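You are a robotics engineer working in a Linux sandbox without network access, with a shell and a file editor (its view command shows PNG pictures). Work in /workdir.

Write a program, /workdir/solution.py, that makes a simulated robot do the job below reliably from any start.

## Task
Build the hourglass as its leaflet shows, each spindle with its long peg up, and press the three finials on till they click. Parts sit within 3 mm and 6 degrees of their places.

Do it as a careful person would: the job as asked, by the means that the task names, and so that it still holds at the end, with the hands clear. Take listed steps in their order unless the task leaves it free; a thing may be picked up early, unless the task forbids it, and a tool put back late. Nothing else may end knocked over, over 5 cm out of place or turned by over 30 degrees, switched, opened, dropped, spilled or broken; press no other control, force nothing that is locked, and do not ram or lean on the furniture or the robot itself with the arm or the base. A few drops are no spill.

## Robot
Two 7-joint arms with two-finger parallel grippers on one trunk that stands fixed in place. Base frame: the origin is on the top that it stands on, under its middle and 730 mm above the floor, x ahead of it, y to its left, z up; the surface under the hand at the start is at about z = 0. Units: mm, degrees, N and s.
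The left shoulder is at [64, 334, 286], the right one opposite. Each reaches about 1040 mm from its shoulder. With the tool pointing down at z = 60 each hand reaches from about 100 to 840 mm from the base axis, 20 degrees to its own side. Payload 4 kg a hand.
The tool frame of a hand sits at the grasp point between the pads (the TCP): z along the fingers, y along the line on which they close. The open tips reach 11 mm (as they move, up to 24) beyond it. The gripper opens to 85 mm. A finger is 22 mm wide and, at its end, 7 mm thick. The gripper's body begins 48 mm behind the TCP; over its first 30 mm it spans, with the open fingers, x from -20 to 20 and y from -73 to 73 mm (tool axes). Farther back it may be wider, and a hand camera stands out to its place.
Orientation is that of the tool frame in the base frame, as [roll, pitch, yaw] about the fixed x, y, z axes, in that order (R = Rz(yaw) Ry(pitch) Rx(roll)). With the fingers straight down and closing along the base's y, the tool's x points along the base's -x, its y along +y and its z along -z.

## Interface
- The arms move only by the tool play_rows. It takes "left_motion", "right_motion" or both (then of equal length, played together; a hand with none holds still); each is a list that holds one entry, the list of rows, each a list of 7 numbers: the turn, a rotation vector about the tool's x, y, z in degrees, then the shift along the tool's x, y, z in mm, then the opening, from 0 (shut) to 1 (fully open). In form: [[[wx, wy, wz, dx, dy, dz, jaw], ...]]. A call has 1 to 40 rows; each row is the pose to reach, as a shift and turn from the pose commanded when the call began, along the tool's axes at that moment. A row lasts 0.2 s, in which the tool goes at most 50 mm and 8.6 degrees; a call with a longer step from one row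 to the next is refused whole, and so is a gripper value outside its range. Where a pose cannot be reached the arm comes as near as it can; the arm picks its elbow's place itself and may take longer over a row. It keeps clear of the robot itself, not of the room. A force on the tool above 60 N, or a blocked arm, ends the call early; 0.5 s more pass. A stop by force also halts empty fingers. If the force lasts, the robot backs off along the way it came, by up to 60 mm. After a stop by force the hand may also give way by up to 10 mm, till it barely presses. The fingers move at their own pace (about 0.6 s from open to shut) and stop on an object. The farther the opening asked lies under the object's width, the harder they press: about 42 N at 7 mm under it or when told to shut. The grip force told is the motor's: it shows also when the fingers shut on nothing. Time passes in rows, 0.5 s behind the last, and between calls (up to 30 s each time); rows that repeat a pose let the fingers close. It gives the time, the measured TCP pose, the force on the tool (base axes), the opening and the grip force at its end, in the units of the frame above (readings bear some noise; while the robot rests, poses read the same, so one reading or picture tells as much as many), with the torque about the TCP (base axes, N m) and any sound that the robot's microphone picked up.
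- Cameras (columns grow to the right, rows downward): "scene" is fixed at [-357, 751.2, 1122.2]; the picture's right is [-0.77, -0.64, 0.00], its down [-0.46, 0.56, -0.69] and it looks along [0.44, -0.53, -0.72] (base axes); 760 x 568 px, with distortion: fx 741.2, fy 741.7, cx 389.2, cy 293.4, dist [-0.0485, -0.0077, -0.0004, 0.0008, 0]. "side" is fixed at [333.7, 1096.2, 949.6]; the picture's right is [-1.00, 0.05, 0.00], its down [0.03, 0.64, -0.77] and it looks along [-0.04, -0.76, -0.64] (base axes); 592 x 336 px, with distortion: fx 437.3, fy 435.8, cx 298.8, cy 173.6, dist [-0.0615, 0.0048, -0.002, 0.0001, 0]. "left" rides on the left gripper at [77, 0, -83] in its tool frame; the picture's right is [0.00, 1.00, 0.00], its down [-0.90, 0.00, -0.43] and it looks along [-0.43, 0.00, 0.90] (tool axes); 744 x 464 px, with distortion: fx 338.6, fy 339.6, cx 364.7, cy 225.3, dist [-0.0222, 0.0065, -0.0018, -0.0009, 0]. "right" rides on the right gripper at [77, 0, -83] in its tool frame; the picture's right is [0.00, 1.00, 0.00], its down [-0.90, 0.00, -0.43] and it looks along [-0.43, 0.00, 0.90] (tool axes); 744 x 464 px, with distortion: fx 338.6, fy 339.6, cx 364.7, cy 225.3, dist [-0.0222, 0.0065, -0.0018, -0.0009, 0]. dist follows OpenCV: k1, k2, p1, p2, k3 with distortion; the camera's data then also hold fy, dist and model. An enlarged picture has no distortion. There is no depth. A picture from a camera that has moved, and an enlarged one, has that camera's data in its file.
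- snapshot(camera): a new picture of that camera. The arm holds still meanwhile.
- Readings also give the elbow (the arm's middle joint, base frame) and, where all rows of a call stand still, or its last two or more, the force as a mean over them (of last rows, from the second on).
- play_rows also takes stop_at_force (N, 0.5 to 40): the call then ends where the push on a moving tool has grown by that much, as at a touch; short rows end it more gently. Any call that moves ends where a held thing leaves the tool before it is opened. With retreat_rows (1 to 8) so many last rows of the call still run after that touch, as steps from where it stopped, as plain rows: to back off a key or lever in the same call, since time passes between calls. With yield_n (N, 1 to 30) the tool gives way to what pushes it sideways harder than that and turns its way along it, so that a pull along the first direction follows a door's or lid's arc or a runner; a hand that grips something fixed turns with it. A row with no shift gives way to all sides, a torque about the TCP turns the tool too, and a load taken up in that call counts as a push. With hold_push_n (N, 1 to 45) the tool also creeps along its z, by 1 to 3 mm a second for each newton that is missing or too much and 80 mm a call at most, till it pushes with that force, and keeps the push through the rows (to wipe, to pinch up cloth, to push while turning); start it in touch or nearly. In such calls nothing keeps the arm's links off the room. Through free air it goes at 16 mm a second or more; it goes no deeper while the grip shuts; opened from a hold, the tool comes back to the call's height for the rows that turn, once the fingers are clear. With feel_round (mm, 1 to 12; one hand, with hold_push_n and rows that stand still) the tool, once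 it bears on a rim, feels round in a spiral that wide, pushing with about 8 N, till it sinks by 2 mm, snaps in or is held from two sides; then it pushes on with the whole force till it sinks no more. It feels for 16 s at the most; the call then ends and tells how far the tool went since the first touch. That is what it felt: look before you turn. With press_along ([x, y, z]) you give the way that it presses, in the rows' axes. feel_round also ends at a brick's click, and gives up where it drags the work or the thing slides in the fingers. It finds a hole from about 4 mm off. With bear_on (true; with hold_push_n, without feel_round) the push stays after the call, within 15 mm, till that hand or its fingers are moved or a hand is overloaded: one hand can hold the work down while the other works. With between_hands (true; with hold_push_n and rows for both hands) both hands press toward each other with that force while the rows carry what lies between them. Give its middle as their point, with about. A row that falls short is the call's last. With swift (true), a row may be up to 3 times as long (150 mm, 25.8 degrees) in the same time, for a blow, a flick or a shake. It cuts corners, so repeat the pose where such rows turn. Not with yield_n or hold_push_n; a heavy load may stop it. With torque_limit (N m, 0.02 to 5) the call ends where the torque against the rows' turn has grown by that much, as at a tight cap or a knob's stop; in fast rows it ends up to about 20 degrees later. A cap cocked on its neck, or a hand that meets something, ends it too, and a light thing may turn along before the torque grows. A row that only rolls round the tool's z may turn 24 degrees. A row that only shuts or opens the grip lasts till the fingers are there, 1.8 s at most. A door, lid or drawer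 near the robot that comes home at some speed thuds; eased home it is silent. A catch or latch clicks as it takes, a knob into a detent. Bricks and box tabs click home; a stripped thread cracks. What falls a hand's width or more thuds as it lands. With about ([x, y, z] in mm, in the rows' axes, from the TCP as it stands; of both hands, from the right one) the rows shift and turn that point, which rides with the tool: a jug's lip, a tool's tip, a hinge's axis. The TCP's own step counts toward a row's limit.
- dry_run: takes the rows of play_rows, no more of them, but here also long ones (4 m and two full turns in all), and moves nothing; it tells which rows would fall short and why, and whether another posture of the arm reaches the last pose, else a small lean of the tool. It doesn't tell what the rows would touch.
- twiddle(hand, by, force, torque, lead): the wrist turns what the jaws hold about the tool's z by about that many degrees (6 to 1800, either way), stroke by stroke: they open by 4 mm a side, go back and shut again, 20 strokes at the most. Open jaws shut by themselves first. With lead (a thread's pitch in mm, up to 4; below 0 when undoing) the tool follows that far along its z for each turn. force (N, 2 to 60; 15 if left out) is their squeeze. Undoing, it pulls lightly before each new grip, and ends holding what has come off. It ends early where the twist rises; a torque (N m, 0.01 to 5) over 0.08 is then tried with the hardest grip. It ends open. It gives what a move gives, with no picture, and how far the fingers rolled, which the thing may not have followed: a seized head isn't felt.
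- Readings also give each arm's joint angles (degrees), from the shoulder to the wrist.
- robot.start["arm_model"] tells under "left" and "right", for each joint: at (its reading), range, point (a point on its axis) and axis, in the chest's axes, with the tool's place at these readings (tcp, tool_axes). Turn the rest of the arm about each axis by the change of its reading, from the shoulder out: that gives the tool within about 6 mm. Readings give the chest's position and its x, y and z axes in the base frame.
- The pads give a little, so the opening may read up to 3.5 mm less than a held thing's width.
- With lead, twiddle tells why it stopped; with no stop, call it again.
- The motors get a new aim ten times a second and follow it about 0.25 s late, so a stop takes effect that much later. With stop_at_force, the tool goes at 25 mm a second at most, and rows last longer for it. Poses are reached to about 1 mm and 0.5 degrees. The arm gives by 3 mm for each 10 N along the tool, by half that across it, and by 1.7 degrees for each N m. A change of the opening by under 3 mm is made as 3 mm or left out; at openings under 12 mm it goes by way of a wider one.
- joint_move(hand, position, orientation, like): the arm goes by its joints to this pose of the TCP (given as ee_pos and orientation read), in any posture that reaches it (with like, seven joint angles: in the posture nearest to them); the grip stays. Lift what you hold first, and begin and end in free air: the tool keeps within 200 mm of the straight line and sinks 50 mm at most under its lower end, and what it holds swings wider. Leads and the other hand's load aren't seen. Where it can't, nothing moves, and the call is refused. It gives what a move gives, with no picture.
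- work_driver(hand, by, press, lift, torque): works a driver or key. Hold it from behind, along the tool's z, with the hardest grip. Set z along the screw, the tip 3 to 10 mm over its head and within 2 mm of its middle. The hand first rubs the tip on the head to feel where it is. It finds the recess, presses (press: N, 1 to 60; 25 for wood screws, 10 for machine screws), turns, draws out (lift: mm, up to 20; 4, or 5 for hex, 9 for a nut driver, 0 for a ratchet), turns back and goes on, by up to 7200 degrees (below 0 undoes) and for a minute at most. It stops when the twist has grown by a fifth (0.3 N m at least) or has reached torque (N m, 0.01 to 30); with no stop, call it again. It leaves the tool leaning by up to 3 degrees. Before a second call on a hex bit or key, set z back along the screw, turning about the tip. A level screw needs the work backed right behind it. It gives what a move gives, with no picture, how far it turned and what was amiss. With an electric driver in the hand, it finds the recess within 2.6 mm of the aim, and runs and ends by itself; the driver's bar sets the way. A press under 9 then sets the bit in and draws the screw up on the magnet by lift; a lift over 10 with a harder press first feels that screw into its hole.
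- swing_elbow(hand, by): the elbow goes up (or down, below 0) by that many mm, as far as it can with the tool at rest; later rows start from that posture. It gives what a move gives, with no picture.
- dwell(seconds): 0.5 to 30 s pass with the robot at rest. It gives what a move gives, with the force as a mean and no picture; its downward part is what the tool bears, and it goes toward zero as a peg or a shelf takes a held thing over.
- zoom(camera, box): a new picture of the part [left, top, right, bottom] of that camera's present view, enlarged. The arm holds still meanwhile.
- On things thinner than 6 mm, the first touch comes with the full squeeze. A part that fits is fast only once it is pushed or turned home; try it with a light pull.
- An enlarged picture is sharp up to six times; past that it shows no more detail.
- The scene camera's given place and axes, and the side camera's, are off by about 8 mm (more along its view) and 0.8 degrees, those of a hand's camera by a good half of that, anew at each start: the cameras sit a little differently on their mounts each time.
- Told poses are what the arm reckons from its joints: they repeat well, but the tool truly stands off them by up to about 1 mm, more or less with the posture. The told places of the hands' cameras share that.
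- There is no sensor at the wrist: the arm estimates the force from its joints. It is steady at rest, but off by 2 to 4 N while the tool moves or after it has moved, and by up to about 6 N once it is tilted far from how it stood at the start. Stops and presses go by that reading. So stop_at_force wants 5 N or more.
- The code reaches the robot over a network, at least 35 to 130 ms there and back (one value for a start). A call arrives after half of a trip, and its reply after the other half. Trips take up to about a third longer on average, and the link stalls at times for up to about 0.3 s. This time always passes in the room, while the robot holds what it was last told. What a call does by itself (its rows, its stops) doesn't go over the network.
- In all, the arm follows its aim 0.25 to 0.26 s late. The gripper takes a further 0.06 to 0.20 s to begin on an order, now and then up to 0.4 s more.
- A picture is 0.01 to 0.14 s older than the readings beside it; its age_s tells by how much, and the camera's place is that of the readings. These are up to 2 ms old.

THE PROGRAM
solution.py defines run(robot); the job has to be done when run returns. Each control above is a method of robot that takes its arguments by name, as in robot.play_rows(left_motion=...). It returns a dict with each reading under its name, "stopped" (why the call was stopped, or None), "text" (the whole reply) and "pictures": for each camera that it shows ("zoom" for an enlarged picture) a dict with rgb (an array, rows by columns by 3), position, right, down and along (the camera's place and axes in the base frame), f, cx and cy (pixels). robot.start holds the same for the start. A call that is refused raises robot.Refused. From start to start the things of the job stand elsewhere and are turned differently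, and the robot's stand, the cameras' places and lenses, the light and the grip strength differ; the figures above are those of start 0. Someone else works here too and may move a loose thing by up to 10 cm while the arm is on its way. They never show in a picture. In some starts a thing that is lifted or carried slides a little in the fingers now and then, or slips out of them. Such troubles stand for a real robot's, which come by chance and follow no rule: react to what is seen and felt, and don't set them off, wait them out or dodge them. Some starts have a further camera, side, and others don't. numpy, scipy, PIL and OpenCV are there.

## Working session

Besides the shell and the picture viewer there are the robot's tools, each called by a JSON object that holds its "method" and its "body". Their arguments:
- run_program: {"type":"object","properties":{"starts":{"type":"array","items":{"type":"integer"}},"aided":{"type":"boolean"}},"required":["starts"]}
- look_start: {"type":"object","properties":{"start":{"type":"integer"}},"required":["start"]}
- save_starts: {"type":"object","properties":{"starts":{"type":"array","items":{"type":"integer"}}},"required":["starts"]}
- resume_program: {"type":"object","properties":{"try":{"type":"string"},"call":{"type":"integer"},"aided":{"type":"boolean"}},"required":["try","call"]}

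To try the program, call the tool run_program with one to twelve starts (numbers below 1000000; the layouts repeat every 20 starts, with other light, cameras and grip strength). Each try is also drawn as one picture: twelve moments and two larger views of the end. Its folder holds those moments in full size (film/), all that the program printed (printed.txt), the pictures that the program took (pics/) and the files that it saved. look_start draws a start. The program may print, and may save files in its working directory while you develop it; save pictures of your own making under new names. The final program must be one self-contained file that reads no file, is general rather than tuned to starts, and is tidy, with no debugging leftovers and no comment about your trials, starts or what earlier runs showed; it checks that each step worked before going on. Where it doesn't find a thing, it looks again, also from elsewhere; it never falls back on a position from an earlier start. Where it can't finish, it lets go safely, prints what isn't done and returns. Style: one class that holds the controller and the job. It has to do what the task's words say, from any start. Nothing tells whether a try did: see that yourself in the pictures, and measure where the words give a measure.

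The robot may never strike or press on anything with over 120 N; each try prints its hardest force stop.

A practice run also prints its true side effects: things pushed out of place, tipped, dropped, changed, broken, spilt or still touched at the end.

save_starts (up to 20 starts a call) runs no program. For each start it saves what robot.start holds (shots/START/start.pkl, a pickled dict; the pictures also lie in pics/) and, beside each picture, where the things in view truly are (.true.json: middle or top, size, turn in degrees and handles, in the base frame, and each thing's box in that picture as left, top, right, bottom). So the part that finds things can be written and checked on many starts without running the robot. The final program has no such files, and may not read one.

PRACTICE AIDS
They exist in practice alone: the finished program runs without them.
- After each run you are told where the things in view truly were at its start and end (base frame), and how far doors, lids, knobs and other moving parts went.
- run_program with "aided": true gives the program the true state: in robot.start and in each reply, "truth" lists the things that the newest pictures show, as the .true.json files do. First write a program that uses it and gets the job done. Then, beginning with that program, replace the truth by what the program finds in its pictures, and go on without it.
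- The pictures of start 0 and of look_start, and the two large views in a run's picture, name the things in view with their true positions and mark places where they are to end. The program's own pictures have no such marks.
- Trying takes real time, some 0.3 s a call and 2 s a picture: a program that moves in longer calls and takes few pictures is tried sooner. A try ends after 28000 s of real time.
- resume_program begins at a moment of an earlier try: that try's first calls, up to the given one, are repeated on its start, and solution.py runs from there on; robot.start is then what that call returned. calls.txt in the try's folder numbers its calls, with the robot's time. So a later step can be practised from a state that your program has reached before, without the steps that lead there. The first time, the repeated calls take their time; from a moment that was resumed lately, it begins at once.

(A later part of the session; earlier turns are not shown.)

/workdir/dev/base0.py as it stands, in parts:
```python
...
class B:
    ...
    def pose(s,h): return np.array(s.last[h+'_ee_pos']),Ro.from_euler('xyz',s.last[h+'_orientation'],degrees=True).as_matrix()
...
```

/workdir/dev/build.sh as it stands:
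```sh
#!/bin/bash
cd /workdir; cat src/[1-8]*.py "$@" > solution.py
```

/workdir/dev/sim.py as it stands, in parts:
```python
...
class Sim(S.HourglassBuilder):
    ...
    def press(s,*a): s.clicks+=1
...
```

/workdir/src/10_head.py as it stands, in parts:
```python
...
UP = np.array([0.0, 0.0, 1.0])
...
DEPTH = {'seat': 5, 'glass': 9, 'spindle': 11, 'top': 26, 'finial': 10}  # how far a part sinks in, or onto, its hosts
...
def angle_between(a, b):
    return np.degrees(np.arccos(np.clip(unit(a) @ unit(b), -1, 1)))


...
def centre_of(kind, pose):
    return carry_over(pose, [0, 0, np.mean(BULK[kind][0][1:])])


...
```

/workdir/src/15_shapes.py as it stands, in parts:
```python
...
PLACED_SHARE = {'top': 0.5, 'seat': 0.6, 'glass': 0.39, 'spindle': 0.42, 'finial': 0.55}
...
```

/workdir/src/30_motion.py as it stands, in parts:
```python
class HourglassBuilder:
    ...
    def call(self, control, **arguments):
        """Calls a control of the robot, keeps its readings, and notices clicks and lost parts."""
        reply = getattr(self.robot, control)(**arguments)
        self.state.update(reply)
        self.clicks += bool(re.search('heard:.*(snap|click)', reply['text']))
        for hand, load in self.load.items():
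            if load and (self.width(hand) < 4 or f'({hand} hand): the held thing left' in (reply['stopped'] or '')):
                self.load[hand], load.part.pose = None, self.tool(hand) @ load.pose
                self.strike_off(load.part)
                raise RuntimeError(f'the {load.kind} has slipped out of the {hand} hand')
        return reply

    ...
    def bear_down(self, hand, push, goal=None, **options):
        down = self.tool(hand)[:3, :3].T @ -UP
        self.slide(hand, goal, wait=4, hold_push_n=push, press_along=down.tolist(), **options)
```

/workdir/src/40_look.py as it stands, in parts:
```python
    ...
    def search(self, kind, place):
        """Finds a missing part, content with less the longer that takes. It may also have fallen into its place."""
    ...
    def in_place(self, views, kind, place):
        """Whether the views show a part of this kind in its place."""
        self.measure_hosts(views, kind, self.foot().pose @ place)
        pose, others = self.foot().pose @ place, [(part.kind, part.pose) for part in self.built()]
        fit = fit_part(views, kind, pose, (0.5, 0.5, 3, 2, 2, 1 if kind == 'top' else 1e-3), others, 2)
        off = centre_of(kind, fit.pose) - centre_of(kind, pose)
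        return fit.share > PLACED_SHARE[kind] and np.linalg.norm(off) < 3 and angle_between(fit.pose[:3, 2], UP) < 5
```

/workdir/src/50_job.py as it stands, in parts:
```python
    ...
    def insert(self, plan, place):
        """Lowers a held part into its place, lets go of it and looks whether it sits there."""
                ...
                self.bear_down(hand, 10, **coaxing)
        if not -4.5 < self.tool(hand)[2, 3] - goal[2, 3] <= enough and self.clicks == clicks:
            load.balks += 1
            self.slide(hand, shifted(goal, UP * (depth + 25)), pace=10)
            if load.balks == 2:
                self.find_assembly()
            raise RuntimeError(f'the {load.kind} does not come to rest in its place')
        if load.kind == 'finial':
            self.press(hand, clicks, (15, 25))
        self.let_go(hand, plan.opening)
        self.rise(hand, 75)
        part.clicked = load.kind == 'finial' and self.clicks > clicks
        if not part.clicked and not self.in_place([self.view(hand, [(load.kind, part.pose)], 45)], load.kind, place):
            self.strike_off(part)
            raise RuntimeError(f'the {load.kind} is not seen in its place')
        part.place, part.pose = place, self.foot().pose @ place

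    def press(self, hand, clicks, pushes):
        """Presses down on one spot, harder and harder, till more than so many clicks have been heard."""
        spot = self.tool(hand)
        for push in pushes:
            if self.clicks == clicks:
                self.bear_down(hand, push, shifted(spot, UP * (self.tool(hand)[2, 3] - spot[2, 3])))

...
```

```bash
cd /workdir && ls; ls tries 2>/dev/null | tail -30; cat dev/harness.py dev/job1.py; cat dev/sb.sh
```

```text
dev
pics
runs
shots
solution.py
src
start0
v


import pickle,time,sys,traceback
np.set_printoptions(precision=2,suppress=True,linewidth=170)
KIND={'hourglass foot':'foot','cork seat':'seat','sand glass':'glass','knobbed hourglass top':'top','turned spindle':'spindle','acorn finial':'finial'}
MID={'foot':11,'seat':7,'glass':72,'top':16,'spindle':7.5,'finial':12.5}
def yaw_of(pose): return bearing_of(pose[:3,0])
class Logged(HourglassBuilder):
    n=0; verbose=True
    def __init__(self,robot):
        super().__init__(robot); self.meta=[]; self.tag=''; self.real={}; self.moves=[]
    def call(self,control,**a):
        h=a.get('hand') or ('left' if 'left_motion' in a else 'right' if 'right_motion' in a else None); t=time.time(); q0=h and self.posture(h); w0=h and self.width(h)
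        try: return super().call(control,**a)
        except self.robot.Refused as e:
            print('   REFUSED',control,str(e)[:150]); h=None; self.n-=1; raise
        finally:
            self.n+=1; S=self.state; self.real[control]=self.real.get(control,0)+time.time()-t
            if h:
                self.n+=0; self.moves.append((self.n,control,h,q0,self.posture(h),max(w0,self.width(h)),S['t']))
                extra=[l[:110] for l in S['text'].split('\n') if not l.startswith(('t:','left_','right_','chest','truth','head pan','force stops so','stops so')) and 'joints allow' not in l]
                print(f"  #{self.n} {control[:1]}{h[0]} t{S['t']:.0f}",*S[h+'_ee_pos'],'F',*S[h+'_ft_force'],'w',S[h+'_width'],f'({time.time()-t:.0f}s)',*extra)
    def view(self,hand,*a,**k):
        v=super().view(hand,*a,**k); v.n=self.n
        self.meta.append(dict(n=self.n,tag=self.tag,hand=hand,pose=v.pose,lens=v.lens,slack=v.slack,tool=self.tool(hand),fingers=v.fingers,balls=v.balls,truth=self.state.get('truth'),parts=[(p.kind,p.pose.copy(),p.place is not None) for p in self.parts],load=self.load[hand] and (self.load[hand].part.kind,self.load[hand].pose.copy())))
        return v
    def true_off(self,kind,pose):
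        self.known=getattr(self,'known',{})
        ts=[t for t in self.state.get('truth') or [] if KIND.get(t['name'])==kind]
        if not ts: return 'untold'
        c=carry_over(pose,[0,0,MID[kind]]); t=min(ts,key=lambda t:np.linalg.norm(t['centre']-c)); s=f"off {np.round(c-t['centre'],1)}"
        if kind in('foot','top'): s+=f" yaw {(yaw_of(pose)-t['yaw']-90+60)%120-60:.1f}"
        if kind=='spindle' and abs(pose[2,2])<.5: s+=f" yaw {(np.degrees(np.arctan2(pose[1,2],pose[0,2]))-t['yaw']-90+180)%360-180:.1f}"
        return s+f" tilt {angle_between(pose[:3,2],UP):.1f}/{t['tilt']}"
def logged_run(cls,robot):
    t=time.time(); out=sys.stdout; sys.stdout=open('log.txt','w',buffering=1); d=cls(robot)
    try: m=d.job()
    except Exception as e: traceback.print_exc(file=sys.stdout); m=repr(e)
    pickle.dump(d.meta,open('meta.pkl','wb')); pickle.dump(dict(moves=d.moves,arms=d.arms,walls=d.walls,sills=d.sills,cloud=d.cloud,clutter=d.clutter and d.clutter.data),open('moves.pkl','wb')); print({k:round(v) for k,v in d.real.items()})
    sys.stdout.close(); sys.stdout=out; print(m,'real',round(time.time()-t),'cpu',round(time.process_time()))


def _wrap(name):
    def f(self,*a,**k):
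        desc=' '.join(x if isinstance(x,str) else getattr(x,'name',None) or getattr(x,'hand','') for x in a if not isinstance(x,(list,np.ndarray,dict,tuple)))
        print(f'> {name} {desc}'); old,self.tag=self.tag,name; t=time.process_time()
        try: return getattr(super(Dev,self),name)(*a,**k)
        finally: self.tag=old
    return f
_fit_part=fit_part; LAST=[]
def fit_part(*a,**k):
    f=_fit_part(*a,**k); LAST.append(f); return f
_fit_bodies=fit_bodies; BODIES=[]
def fit_bodies(*a,**k):
    f=_fit_bodies(*a,**k); BODIES.append(f); return f
_fit_camera=fit_camera
def fit_camera(*a):
    f=_fit_camera(*a); print('   camera',f.kind,f'{f.share:.2f}',f.correction); return f
class Dev(Logged):
    for _n in 'calibrate search find_assembly review push_clear fetch take hand_over set_down insert press_home park'.split(): locals()[_n]=_wrap(_n)
    def note(self,kind,pose):
        p=super().note(kind,pose); print('   noted',p.name,centre_of(kind,pose),self.true_off(kind,pose)); return p
    def measure_part(self,hand,part):
        old=part.pose; del LAST[:]
        try: super().measure_part(hand,part)
        finally: print('   PART',part.kind,'shares',*[f'{f.share:.2f}' for f in LAST],'moved',part.pose[:3,3]-old[:3,3],self.true_off(part.kind,part.pose))
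    def measure_load(self,hand):
        L=self.load[hand]; old=L.pose; del LAST[:]
        super().measure_load(hand)
        print('   LOAD',L.kind,f'share {max(f.share for f in LAST[:18 if L.kind=="glass" else 6]):.2f} best {max(f.share for f in LAST):.2f} n {LAST[0].count}','moved',centre_of(L.kind,L.pose)-centre_of(L.kind,old),f'{angle_between(L.pose[:3,2],old[:3,2]):.1f}',self.true_off(L.kind,self.tool(hand)@L.pose))
    def measure_hosts(self,views,kind,*a):
        old=self.foot().pose; del BODIES[:]; r=super().measure_hosts(views,kind,*a); new=self.foot().pose
        print('   HOSTS',kind,r,f'share {BODIES[0].share:.2f}/{BODIES[-1].share:.2f} n {BODIES[0].count} fits {len(BODIES)}','moved',new[:3,3]-old[:3,3],f'{yaw_of(new)-yaw_of(old):.1f}',self.true_off('foot',new)); return r
    def in_place(self,views,kind,place):
        r=super().in_place(views,kind,place); f=LAST[-1]
        print('   PLACED',kind,r,f'share {f.share:.2f} n {f.count} tilt {angle_between(f.pose[:3,2],UP):.1f}',self.true_off(kind,f.pose)); return r
    def examine(self,find,view):
        print('   EXAMINE',find.kind,centre_of(find.kind,find.pose),f'share {find.share:.2f}'); fits=list(super().examine(find,view))
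        for f in sorted(fits,key=lambda f:-f.merit)[:4]: print(f'      merit {f.merit:.2f}',centre_of(f.kind,f.pose),self.true_off(f.kind,f.pose))
        return fits
    def lower(self,hand,goal,*a):
        r=super().lower(hand,goal,*a); print('   lowered, left',self.tool(hand)[:3,3]-goal[:3,3]); return r
    def job(self):
        try: self.build()
        finally: self.finish()
        undone=self.undone()
        return f"undone {undone} sim {self.state['t']:.0f} calls {self.n} setbacks {open('log.txt').read().count('Setback')}"
def run(robot): logged_run(Dev,robot)
#!/bin/bash
# setbacks of the logs of a run
for f in /workdir/runs/$1_start*/log.txt; do echo "== $(basename $(dirname $f))"; grep -n -E "Setback|> search|> find_a|> set_down|> review|Traceback|Giving|Not done|blocked|over 60|force on the tool was|thud|crack" $f | sed -E 's/ F [-0-9. ]+ w / w /' | cut -c1-130 | awk -F: '{k=$0; sub(/^[0-9]+:/,"",k); if(k!=p) print; p=k}' | head -${2:-14}; done
```

```bash
cd /workdir && grep -h -o "heard:.*" runs/02[0-4]*/log.txt | sort | uniq -c | sort -rn; grep -n -B14 -A14 "pop" runs/024_start74/log.txt | cut -c1-170; grep -l "pop" runs/*/log.txt
```

```text
     32 heard: snap
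      7 heard: snap stopped in row 7 (right hand): the force on the tool changed by as much as was asked; the commanded pose now l
      6 heard: snap stopped in row 7 (left hand): the force on the tool changed by as much as was asked; the commanded pose now li
      5 heard: snap stopped in row 8 (right hand): the force on the tool changed by as much as was asked; the commanded pose now l
      2 heard: pop
      1 heard: snap stopped in row 8 (left hand): the force on the tool changed by as much as was asked; the commanded pose now li
430-  #386 jr t833 371.9 -442.8 233.9 F 2.2 -0.3 -3.8 w 22.1 (3s)
431-  #387 jr t836 380.7 -488.2 263.6 F 1.3 0.3 -1.2 w 22.1 (3s)
432-  #388 jr t839 385.8 -560.9 291.6 F 2.4 -0.1 0.7 w 22.1 (5s)
433-  #389 jr t840 386.3 -592.1 241.7 F 1.5 -0.2 1.1 w 22.1 (3s)
434-  #390 pr t841 386.3 -592.0 241.5 F 1.6 -0.3 1.1 w 22.1 (1s)
435-   LOAD finial share 0.79 best 0.79 n 158 moved [-0.36 -0.43  0.77] 0.7 untold
436-   HOSTS finial True share 0.67/0.67 n 708 fits 1 moved [-0.36 -0.49 -0.5 ] 0.4 untold
437-  #393 pr t844 386.5 -608.8 221.8 F 1.4 2.8 1.8 w 22.1 (4s)
438-  #394 pr t845 387.3 -607.9 221.9 F 1.5 2.2 1.7 w 22.1 (1s)
439-  #395 pr t847 387.4 -607.7 207.7 F 1.5 0.5 2.4 w 22.1 (8s) stopped in row 8 (right hand): the force on the tool changed by as much as was asked; the commanded pose n
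440-   lowered, left [0.37 0.4  0.87]
441-  #396 pr t849 388.1 -608.4 207.3 F 0.3 1.1 15.1 w 22.1 (6s)
442-  #397 pr t850 387.8 -609.2 203.5 F 2.1 0.3 24.1 w 21.2 (7s) heard: snap
443-  #398 pr t851 387.3 -608.9 203.6 F 3.3 -0.4 12.9 w 21.2 (4s)
444:  #399 pr t854 387.3 -608.8 204.3 F 2.0 -0.3 2.0 w 33.6 (7s) heard: pop
445-  #400 pr t855 387.1 -607.9 273.3 F 0.3 0.0 0.5 w 33.6 (2s)
446-> park right
447-  #401 jr t858 440.4 -429.7 400.3 F 0.2 -0.5 0.2 w 33.2 (3s)
448-The hourglass is built.
449-{'play_rows': 486, 'joint_move': 507, 'snapshot': 77, 'zoom': 78}
runs/022_start71/log.txt
runs/024_start74/log.txt
```

```bash
cd /workdir && grep -n -B14 -A30 "pop" runs/022_start71/log.txt | cut -c1-170; for f in runs/02[2-4]*/log.txt; do grep -B3 -A3 "heard: snap$" $f | grep "#" | cut -c1-100; echo; done | head -150
```

```text
491-  #482 pl t1127 199.9 185.2 82.6 F -0.4 -0.6 0.1 w 21.6 (2s)
492-> insert left
493-  #483 jl t1135 564.9 78.4 298.2 F -1.1 -0.6 -0.1 w 21.6 (9s)
494-  #484 jl t1137 664.8 36.1 240.3 F -1.4 -2.5 0.9 w 21.6 (3s)
495-  #485 pl t1138 664.7 36.1 240.7 F -1.4 -2.5 0.8 w 21.6 (1s)
496-   LOAD finial share 0.89 best 0.89 n 172 moved [-0.33  0.3   0.25] 0.1 untold
497-   HOSTS finial share 0.78 n 216 moved [0.44 0.12 0.46] -0.7 untold
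498-  #488 pl t1141 652.8 38.5 220.8 F -1.6 -0.5 1.9 w 21.6 (3s)
499-  #489 pl t1142 652.8 38.2 220.7 F -1.7 -0.5 1.9 w 21.6 (1s)
500-  #490 pl t1143 654.8 37.6 206.6 F -2.2 0.0 10.3 w 21.6 (5s)
501-   lowered, left [ 1.87 -0.75  0.72]
502-  #491 pl t1145 655.2 37.1 206.4 F -2.3 0.2 15.0 w 21.6 (4s)
503-  #492 pl t1146 656.3 36.6 203.5 F -2.0 -0.1 23.4 w 21.1 (5s) heard: snap
504-  #493 pl t1147 656.0 36.8 203.6 F -2.2 -0.5 16.7 w 21.1 (3s)
505:  #494 pl t1149 655.3 36.8 203.8 F -2.5 0.3 0.6 w 33.6 (5s) heard: pop
506-  #495 pl t1151 654.7 38.6 265.5 F -1.5 0.5 -0.5 w 33.6 (1s)
507-> fetch finial
508-> take left finial 20
509-  #496 jl t1156 603.8 145.1 232.5 F -1.5 -1.5 0.0 w 33.6 (3s)
510-  #497 jl t1162 314.8 352.0 102.7 F -1.1 0.1 1.1 w 33.6 (3s)
511-  #498 pl t1163 315.0 351.9 102.8 F -0.8 0.0 0.8 w 39.6 (1s)
512-   PART finial shares 0.61 0.62 moved [ 0.18 -1.69  0.  ] untold
513-  #500 pl t1164 316.2 349.4 102.9 F -1.1 -0.1 1.2 w 39.6 (1s)
514-  #501 pl t1167 314.6 349.4 52.8 F -0.3 -0.8 0.4 w 39.6 (2s)
515-  #502 pl t1168 315.9 349.4 53.0 F 1.0 -0.8 -0.5 w 39.6 (1s)
516-  #503 pl t1170 315.3 350.7 27.4 F -0.8 -0.6 1.8 w 39.6 (1s)
517-   lowered, left [-0.31  0.91 -0.44]
518-  #504 pl t1172 315.3 350.8 27.4 F -1.6 -0.2 2.4 w 21.6 (2s)
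519-  #505 pl t1173 316.0 350.6 83.0 F -1.7 -0.2 1.0 w 21.6 (2s)
520-> insert left
521-  #506 jl t1180 566.6 165.9 245.1 F -1.0 -1.4 0.0 w 21.6 (9s)
522-  #507 jl t1182 606.8 78.2 240.7 F -0.1 -1.4 0.0 w 21.6 (3s)
523-  #508 pl t1183 607.1 78.6 240.9 F -0.1 -1.1 0.0 w 21.6 (1s)
524-   LOAD finial share 0.84 best 0.84 n 153 moved [-0.34  0.29 -0.17] 0.2 untold
525-   HOSTS finial share 0.60 n 745 moved [-0.42  0.09 -0.35] 0.3 untold
526-  #511 pl t1186 601.7 93.2 220.5 F -0.7 -0.7 1.9 w 21.6 (3s)
527-  #512 pl t1187 601.9 92.2 221.0 F -0.4 -0.4 1.3 w 21.6 (1s)
528-  #513 pl t1190 602.5 91.6 206.8 F -1.6 0.6 1.9 w 21.6 (6s) stopped in row 8 (left hand): the force on the tool changed by as much as was asked; the commanded pose no
529-   lowered, left [ 0.59 -0.98  1.4 ]
530-  #514 pl t1191 604.0 91.1 206.2 F -2.1 0.8 14.9 w 21.6 (4s)
531-  #515 pl t1193 604.0 90.9 203.8 F -1.8 1.1 25.3 w 21.1 (6s)
532-  #516 pl t1194 602.9 91.3 204.1 F -0.7 0.8 16.3 w 21.1 (3s)
533-  #517 pl t1196 602.7 91.3 204.4 F -0.6 -0.2 0.8 w 33.6 (3s)
534-  #518 pl t1197 600.9 91.9 266.9 F -1.8 -0.9 0.3 w 33.6 (1s)
535-   HOSTS finial share 0.61 n 695 moved [ 0.07 -0.17  0.16] 0.0 untold
  #371 pl t755 246.5 237.1 228.7 F -0.1 -0.8 1.7 w 0.0 (4s) stopped in row 7 (left hand): the force 
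  #372 pl t757 247.2 235.9 228.2 F -0.4 0.3 15.5 w 0.0 (6s)
  #373 pl t758 247.6 237.0 226.9 F -0.2 -0.3 25.4 w 0.0 (6s) heard: snap
  #374 pl t760 245.0 238.5 278.0 F 0.8 -1.1 -1.0 w 0.0 (4s)

  #327 pr t686 223.7 -258.3 204.8 F 0.9 -2.8 1.7 w 21.6 (5s) stopped in row 7 (right hand): the forc
  #328 pr t688 224.9 -258.0 203.6 F 2.3 -2.8 14.8 w 21.6 (5s)
  #329 pr t690 224.7 -257.5 202.1 F -0.9 -1.6 27.3 w 21.6 (6s) heard: snap
  #330 pr t690 222.8 -259.0 202.3 F 2.5 -1.6 4.3 w 21.6 (3s)
  #331 pr t692 222.4 -259.9 201.5 F 1.9 0.0 1.7 w 33.7 (5s)
  #332 pr t693 221.9 -259.7 275.8 F 1.4 -2.5 -1.2 w 33.7 (2s)
  #369 pr t767 216.4 -335.0 228.4 F 1.1 -0.5 3.3 w 0.0 (3s) stopped in row 7 (right hand): the force
  #370 pr t769 217.0 -335.4 228.1 F 0.6 -1.3 15.0 w 0.0 (5s)
  #371 pr t770 217.2 -334.4 226.9 F 1.0 -1.1 23.7 w 0.0 (5s) heard: snap
  #372 pr t772 215.2 -334.9 278.1 F 1.1 -0.9 0.7 w 0.0 (3s)
  #373 jr t774 240.0 -430.2 400.4 F 1.9 -1.3 1.0 w 0.0 (2s)

  #469 pl t1087 586.4 13.8 228.1 F -0.2 -0.7 9.1 w 0.0 (3s)
  #470 pl t1088 587.1 13.2 228.0 F -0.7 -1.6 14.5 w 0.0 (4s)
  #471 pl t1090 587.5 13.7 226.9 F -1.9 -0.9 24.5 w 0.0 (4s) heard: snap
  #472 pl t1091 585.9 14.7 268.0 F -0.5 -0.1 0.0 w 0.0 (3s)
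  #490 pl t1143 654.8 37.6 206.6 F -2.2 0.0 10.3 w 21.6 (5s)
  #491 pl t1145 655.2 37.1 206.4 F -2.3 0.2 15.0 w 21.6 (4s)
  #492 pl t1146 656.3 36.6 203.5 F -2.0 -0.1 23.4 w 21.1 (5s) heard: snap
  #493 pl t1147 656.0 36.8 203.6 F -2.2 -0.5 16.7 w 21.1 (3s)
  #494 pl t1149 655.3 36.8 203.8 F -2.5 0.3 0.6 w 33.6 (5s) heard: pop
  #495 pl t1151 654.7 38.6 265.5 F -1.5 0.5 -0.5 w 33.6 (1s)
  #525 pl t1208 603.0 90.4 228.5 F -0.1 -0.3 2.4 w 0.0 (4s) stopped in row 7 (left hand): the force 
  #526 pl t1210 604.2 90.7 227.9 F -0.9 -0.1 14.1 w 0.0 (4s)
  #527 pl t1212 604.2 89.6 226.9 F -1.3 1.4 23.8 w 0.0 (4s) heard: snap
  #528 pl t1213 602.3 90.3 268.0 F -1.3 -1.4 1.5 w 0.0 (3s)
  #529 jl t1215 544.8 255.8 291.1 F 0.6 -0.2 0.6 w 0.0 (2s)

  #370 pl t791 205.8 -287.2 228.6 F -0.5 -0.7 6.8 w 0.0 (3s)
  #371 pl t792 206.1 -287.7 228.4 F -1.5 -0.6 15.5 w 0.0 (4s)
  #372 pl t794 205.9 -288.5 227.2 F -1.1 -0.1 24.2 w 0.0 (4s) heard: snap
  #373 pl t795 205.3 -286.5 267.0 F -1.3 -1.6 0.6 w 0.0 (3s)







  #355 pl t734 319.5 -98.1 204.2 F -0.2 -0.9 9.5 w 21.6 (7s)
  #356 pl t736 320.0 -99.4 203.2 F -0.1 0.0 14.4 w 21.6 (7s)
  #357 pl t737 319.9 -98.4 202.0 F 0.2 0.1 25.5 w 21.2 (8s) heard: snap
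  #358 pl t738 319.8 -98.0 201.8 F 0.7 -1.4 13.5 w 21.2 (5s)
  #359 pl t740 319.7 -97.6 201.9 F 1.1 -1.4 -0.9 w 33.6 (6s)
  #360 pl t742 319.4 -96.0 268.8 F -0.1 -0.3 -1.6 w 33.6 (2s)

  #368 pr t803 361.6 -532.1 228.5 F 0.9 0.9 0.6 w 0.0 (5s) stopped in row 7 (right hand): the force 
  #369 pr t804 362.8 -532.8 228.0 F 0.1 1.8 15.3 w 0.0 (6s)
  #370 pr t806 362.5 -532.6 226.9 F 0.4 1.6 25.3 w 0.0 (6s) heard: snap
  #371 pr t807 359.3 -530.4 274.7 F -0.3 -0.8 -1.4 w 0.0 (4s)
  #395 pr t847 387.4 -607.7 207.7 F 1.5 0.5 2.4 w 22.1 (8s) stopped in row 8 (right hand): the force
  #396 pr t849 388.1 -608.4 207.3 F 0.3 1.1 15.1 w 22.1 (6s)
  #397 pr t850 387.8 -609.2 203.5 F 2.1 0.3 24.1 w 21.2 (7s) heard: snap
  #398 pr t851 387.3 -608.9 203.6 F 3.3 -0.4 12.9 w 21.2 (4s)
  #399 pr t854 387.3 -608.8 204.3 F 2.0 -0.3 2.0 w 33.6 (7s) heard: pop
  #400 pr t855 387.1 -607.9 273.3 F 0.3 0.0 0.5 w 33.6 (2s)

  #332 pl t716 451.7 14.3 227.9 F -0.6 2.2 9.6 w 0.0 (4s)
  #333 pl t718 452.1 13.4 228.1 F -1.1 2.0 15.2 w 0.0 (5s)
  #334 pl t720 452.7 13.9 226.8 F -0.7 2.8 25.0 w 0.0 (6s) heard: snap
  #335 pl t721 450.6 15.7 270.7 F 0.9 2.1 -1.4 w 0.0 (4s)
  #352 pl t750 499.6 -45.2 220.5 F 0.3 0.6 0.0 w 21.1 (2s)
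  #353 pl t752 500.8 -47.2 206.0 F -1.1 1.0 9.6 w 21.1 (6s)
  #354 pl t753 500.9 -47.4 204.9 F -1.1 1.7 13.2 w 21.1 (7s) heard: snap
  #355 pl t754 500.6 -47.1 204.9 F -0.5 1.4 9.5 w 21.1 (3s)
  #356 pl t756 500.6 -47.1 204.9 F -0.4 0.7 -0.6 w 33.6 (4s)
  #357 pl t758 499.8 -46.8 273.4 F -0.9 1.6 0.4 w 33.6 (2s)
  #376 pr t792 528.7 29.1 220.1 F -0.5 1.5 0.4 w 22.1 (1s)
  #377 pr t795 529.0 28.9 205.8 F -1.2 -0.3 8.6 w 22.1 (7s)
  #378 pr t796 529.4 29.1 204.6 F -1.6 0.5 14.7 w 22.1 (6s) heard: snap
  #379 pr t797 529.6 28.8 204.6 F -1.5 1.1 10.2 w 22.1 (3s)
  #380 pr t799 529.3 28.7 204.6 F -1.0 1.2 0.0 w 33.6 (4s)
  #381 pr t801 528.7 28.4 273.3 F -0.1 0.6 -1.6 w 33.6 (2s)

  #336 pr t720 356.5 -204.6 220.1 F 0.4 0.9 1.7 w 21.4 (2s)
  #337 pr t722 357.5 -203.6 205.8 F 0.5 1.0 0.9 w 21.4 (9s) stopped in row 7 (right hand): the force
  #338 pr t724 357.9 -203.2 204.3 F -0.2 -0.2 15.3 w 21.4 (7s) heard: snap
  #339 pr t725 357.4 -202.7 204.4 F 0.1 -0.5 6.9 w 21.4 (3s)
  #340 pr t726 357.5 -203.0 204.3 F -0.1 0.2 -0.1 w 33.1 (5s)
  #341 pr t728 356.9 -203.6 276.4 F -0.1 0.6 -2.3 w 33.1 (2s)
  #365 pl t778 368.4 -126.0 220.7 F -1.3 -1.6 0.7 w 21.8 (1s)
  #366 pl t781 368.8 -127.6 206.3 F -1.5 -1.1 2.8 w 21.8 (8s) stopped in row 8 (left hand): the forc
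  #367 pl t782 369.3 -128.4 205.0 F -2.2 -0.5 14.4 w 21.8 (7s) heard: snap
  #368 pl t783 368.9 -128.2 204.7 F -1.7 -1.1 9.8 w 21.8 (3s)
  #369 pl t785 368.8 -128.3 204.8 F -1.4 -1.3 1.8 w 33.5 (4s)
  #370 pl t786 367.8 -127.1 275.0 F 0.2 -0.3 -1.5 w 33.5 (2s)

  #320 pr t719 244.0 -81.4 219.5 F -0.5 0.6 0.5 w 21.7 (2s)
  #321 pr t722 244.1 -81.2 205.1 F -2.6 1.1 0.0 w 21.7 (8s) stopped in row 8 (right hand): the force
  #322 pr t723 244.4 -79.8 202.6 F -1.3 1.0 14.1 w 21.7 (7s) heard: snap
  #323 pr t724 244.5 -80.3 202.7 F -0.9 1.7 5.7 w 21.7 (4s)
  #324 pr t726 244.6 -80.2 202.7 F -1.0 0.7 0.5 w 33.6 (5s)
  #325 pr t728 243.9 -81.3 276.1 F -1.5 0.8 -2.3 w 33.6 (2s)

  #310 pr t651 396.0 -9.2 220.3 F 0.1 0.9 -0.9 w 22.1 (1s)
  #311 pr t654 396.2 -8.9 205.7 F -0.3 0.7 2.5 w 22.1 (7s) stopped in row 8 (right hand): the force 
  #312 pr t656 396.4 -8.8 204.0 F -1.8 -0.3 13.9 w 22.1 (6s) heard: snap
  #313 pr t656 396.1 -9.1 204.0 F -1.0 1.2 6.7 w 22.1 (3s)
  #314 pr t658 395.9 -9.2 204.0 F -0.4 1.9 -1.4 w 33.9 (4s)
  #315 pr t660 395.6 -8.8 274.9 F 0.1 0.2 -1.2 w 33.9 (2s)
  #345 pr t715 408.8 -87.0 228.2 F -0.3 0.4 1.4 w 0.0 (5s) stopped in row 7 (right hand): the force 
  #346 pr t716 409.5 -86.6 227.8 F -0.4 0.2 14.8 w 0.0 (6s)
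  #347 pr t718 409.8 -87.1 226.5 F -1.9 -0.3 23.6 w 0.0 (6s) heard: snap
  #348 pr t719 408.3 -87.1 275.9 F -1.0 1.4 -0.5 w 0.0 (4s)
  #366 pl t752 469.9 -36.6 205.6 F -1.7 -1.0 2.4 w 21.6 (9s) stopped in row 8 (left hand): the force
  #367 pl t754 469.5 -37.0 204.4 F -1.7 0.3 13.6 w 21.1 (7s)
  #368 pl t755 470.5 -37.1 201.7 F -0.7 0.7 26.0 w 21.1 (8s) heard: snap
  #369 pl t756 470.1 -36.3 201.7 F 0.2 -0.6 15.5 w 21.1 (5s)
  #370 pl t758 470.1 -36.1 201.8 F 0.6 -1.0 1.3 w 33.6 (7s)
  #371 pl t760 470.0 -34.9 268.7 F 1.9 -0.6 -1.7 w 33.6 (2s)

  #321 pr t711 414.9 0.3 205.5 F 1.2 1.1 1.2 w 22.1 (8s) stopped in row 8 (right hand): the force on
  #322 pr t712 415.8 0.2 205.1 F -0.1 0.6 14.7 w 22.1 (6s)
  #323 pr t714 415.6 0.7 201.7 F 0.0 0.3 21.3 w 21.6 (7s) heard: snap
  #324 pr t715 414.7 0.7 201.8 F 1.3 0.4 11.0 w 21.6 (3s)
  #325 pr t716 414.6 0.7 201.8 F 1.5 0.4 0.0 w 33.6 (5s)
  #326 pr t718 413.7 -0.1 270.7 F 0.2 -0.5 -1.9 w 33.6 (2s)
  #377 pr t818 457.7 -65.7 205.0 F 2.0 -0.1 0.8 w 21.6 (9s) stopped in row 8 (right hand): the force
  #378 pr t820 459.6 -66.6 204.6 F -0.4 0.5 15.9 w 21.6 (7s)
  #379 pr t821 458.6 -65.5 202.1 F 0.5 -0.9 23.8 w 21.2 (6s) heard: snap
  #380 pr t822 457.5 -65.6 202.0 F 2.0 -0.5 13.1 w 21.2 (3s)
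  #381 pr t824 457.4 -65.3 202.1 F 1.7 0.3 -0.1 w 33.1 (5s)
  #382 pr t826 456.5 -65.9 271.4 F 0.6 0.0 -3.2 w 33.1 (2s)



  #335 pr t670 479.9 72.4 228.7 F 0.2 -1.5 9.0 w 0.0 (5s)
  #336 pr t672 480.6 73.6 228.3 F -0.3 -1.7 15.0 w 0.0 (6s)
  #337 pr t674 480.9 73.2 227.2 F 0.4 -1.1 24.5 w 0.0 (6s) heard: snap
  #338 pr t675 479.9 70.9 269.0 F 1.4 -3.0 1.0 w 0.0 (4s)
  #372 pl t733 496.5 149.7 228.8 F -0.3 1.1 0.4 w 0.0 (6s) stopped in row 7 (left hand): the force o
  #373 pl t734 497.0 149.6 228.0 F -0.4 0.9 14.8 w 0.0 (6s)
  #374 pl t736 497.8 149.2 227.2 F -0.8 0.9 24.7 w 0.0 (6s) heard: snap
  #375 pl t738 496.4 149.4 272.9 F -0.1 0.9 -0.3 w 0.0 (3s)
  #407 pl t794 421.9 126.2 228.4 F 0.6 1.2 2.1 w 0.0 (5s) stopped in row 7 (left hand): the force on
  #408 pl t796 423.1 126.2 228.1 F 0.3 1.2 15.9 w 0.0 (5s)
  #409 pl t797 422.9 125.7 226.9 F -0.7 1.3 24.5 w 0.0 (6s) heard: snap
  #410 pl t799 420.2 125.2 275.9 F -0.7 -0.5 -0.4 w 0.0 (4s)
  #411 jl t804 440.1 430.7 400.4 F -0.4 1.2 0.0 w 0.0 (6s)

  #334 pl t707 192.7 18.0 241.8 F -1.8 -1.3 -0.6 w 0.0 (1s)
  #335 pl t710 192.2 18.9 228.6 F -0.3 -0.7 -0.9 w 0.0 (5s) stopped in row 7 (left hand): the force 
  #336 pl t711 193.1 17.5 226.9 F -1.2 1.1 14.5 w 0.0 (6s) heard: snap
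  #337 pl t712 192.0 18.7 280.2 F -0.4 -1.4 -2.0 w 0.0 (3s)
  #372 pl t779 173.9 -57.2 243.0 F -1.0 -0.2 -0.6 w 0.0 (1s)
```

```bash
cd /workdir && cat > /tmp/e1.py <<'EOF'
import sys
sys.path.insert(0,'/workdir/dev'); from ed import *
sub('30', """        self.clicks += bool(re.search('heard:.*(snap|click)', reply['text']))
""", """        sounds = ' '.join(re.findall('heard:(.*)', reply['text']))
        self.clicks += len(re.findall('snap|click', sounds)) - len(re.findall('pop', sounds))
""")
sub('30', '''"""Calls a control of the robot, keeps its readings, and notices clicks and lost parts."""''',
          '''"""Calls a control of the robot, keeps its readings, notices lost parts and counts clicks; a pop undoes one."""''')
sub('50', "self.press(hand, clicks, (15, 25))", "self.press(hand, clicks, [15])")
sub('50', """            if self.clicks == clicks:
                self.bear_down(hand, push, shifted""", """            if self.clicks <= clicks:
                self.bear_down(hand, push, shifted""")
sub('40', """        off = centre_of(kind, fit.pose) - centre_of(kind, pose)
        return fit.share > PLACED_SHARE[kind] and np.linalg.norm(off) < 3 and angle_between(fit.pose[:3, 2], UP) < 5""",
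"""        off = (centre_of(kind, fit.pose) - centre_of(kind, pose)) / [3, 3, np.clip(DEPTH[kind] / 2, 3, 4.5)]
        return fit.share > PLACED_SHARE[kind] and np.linalg.norm(off) < 1 and angle_between(fit.pose[:3, 2], UP) < 5""")
EOF
python /tmp/e1.py; awk 'length>120{print FILENAME": "FNR}' src/*.py; grep -h "heard" runs/024_start74/calls.txt | head -3; ls runs/024_start74; grep -rn "heard" runs/0*/printed.txt runs/0*/log.txt | sed -E 's/.*heard:/heard:/' | cut -c1-40 | sort | uniq -c | sort -rn
```

```text
calls.txt
film
film.png
log.txt
meta.pkl
moves.pkl
pics
printed.txt
solution.py
    138 heard: snap
     24 heard: snap stopped in row 8 (right hand
     19 heard: snap stopped in row 7 (right hand
     13 heard: snap stopped in row 8 (left hand)
      9 heard: snap stopped in row 7 (left hand)
      3 heard: thud stopped (right hand): the he
      2 heard: thud stopped (left hand): the hel
      2 heard: snap']
      2 heard: pop
      1 heard: thud', 'stopped (left hand): the 
      1 heard: snap'] HELD [-0.  -0.4 -0.4] tilt
      1 heard: snap'] HELD [ 0.1  0.  -0.1] tilt
```

```bash
cd /workdir && rm -rf dev/src_024 && cp -r src dev/src_024 && dev/build.sh dev/harness.py dev/job1.py && python -c "import ast;ast.parse(open('solution.py').read())"
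```

```text
(no output)
```

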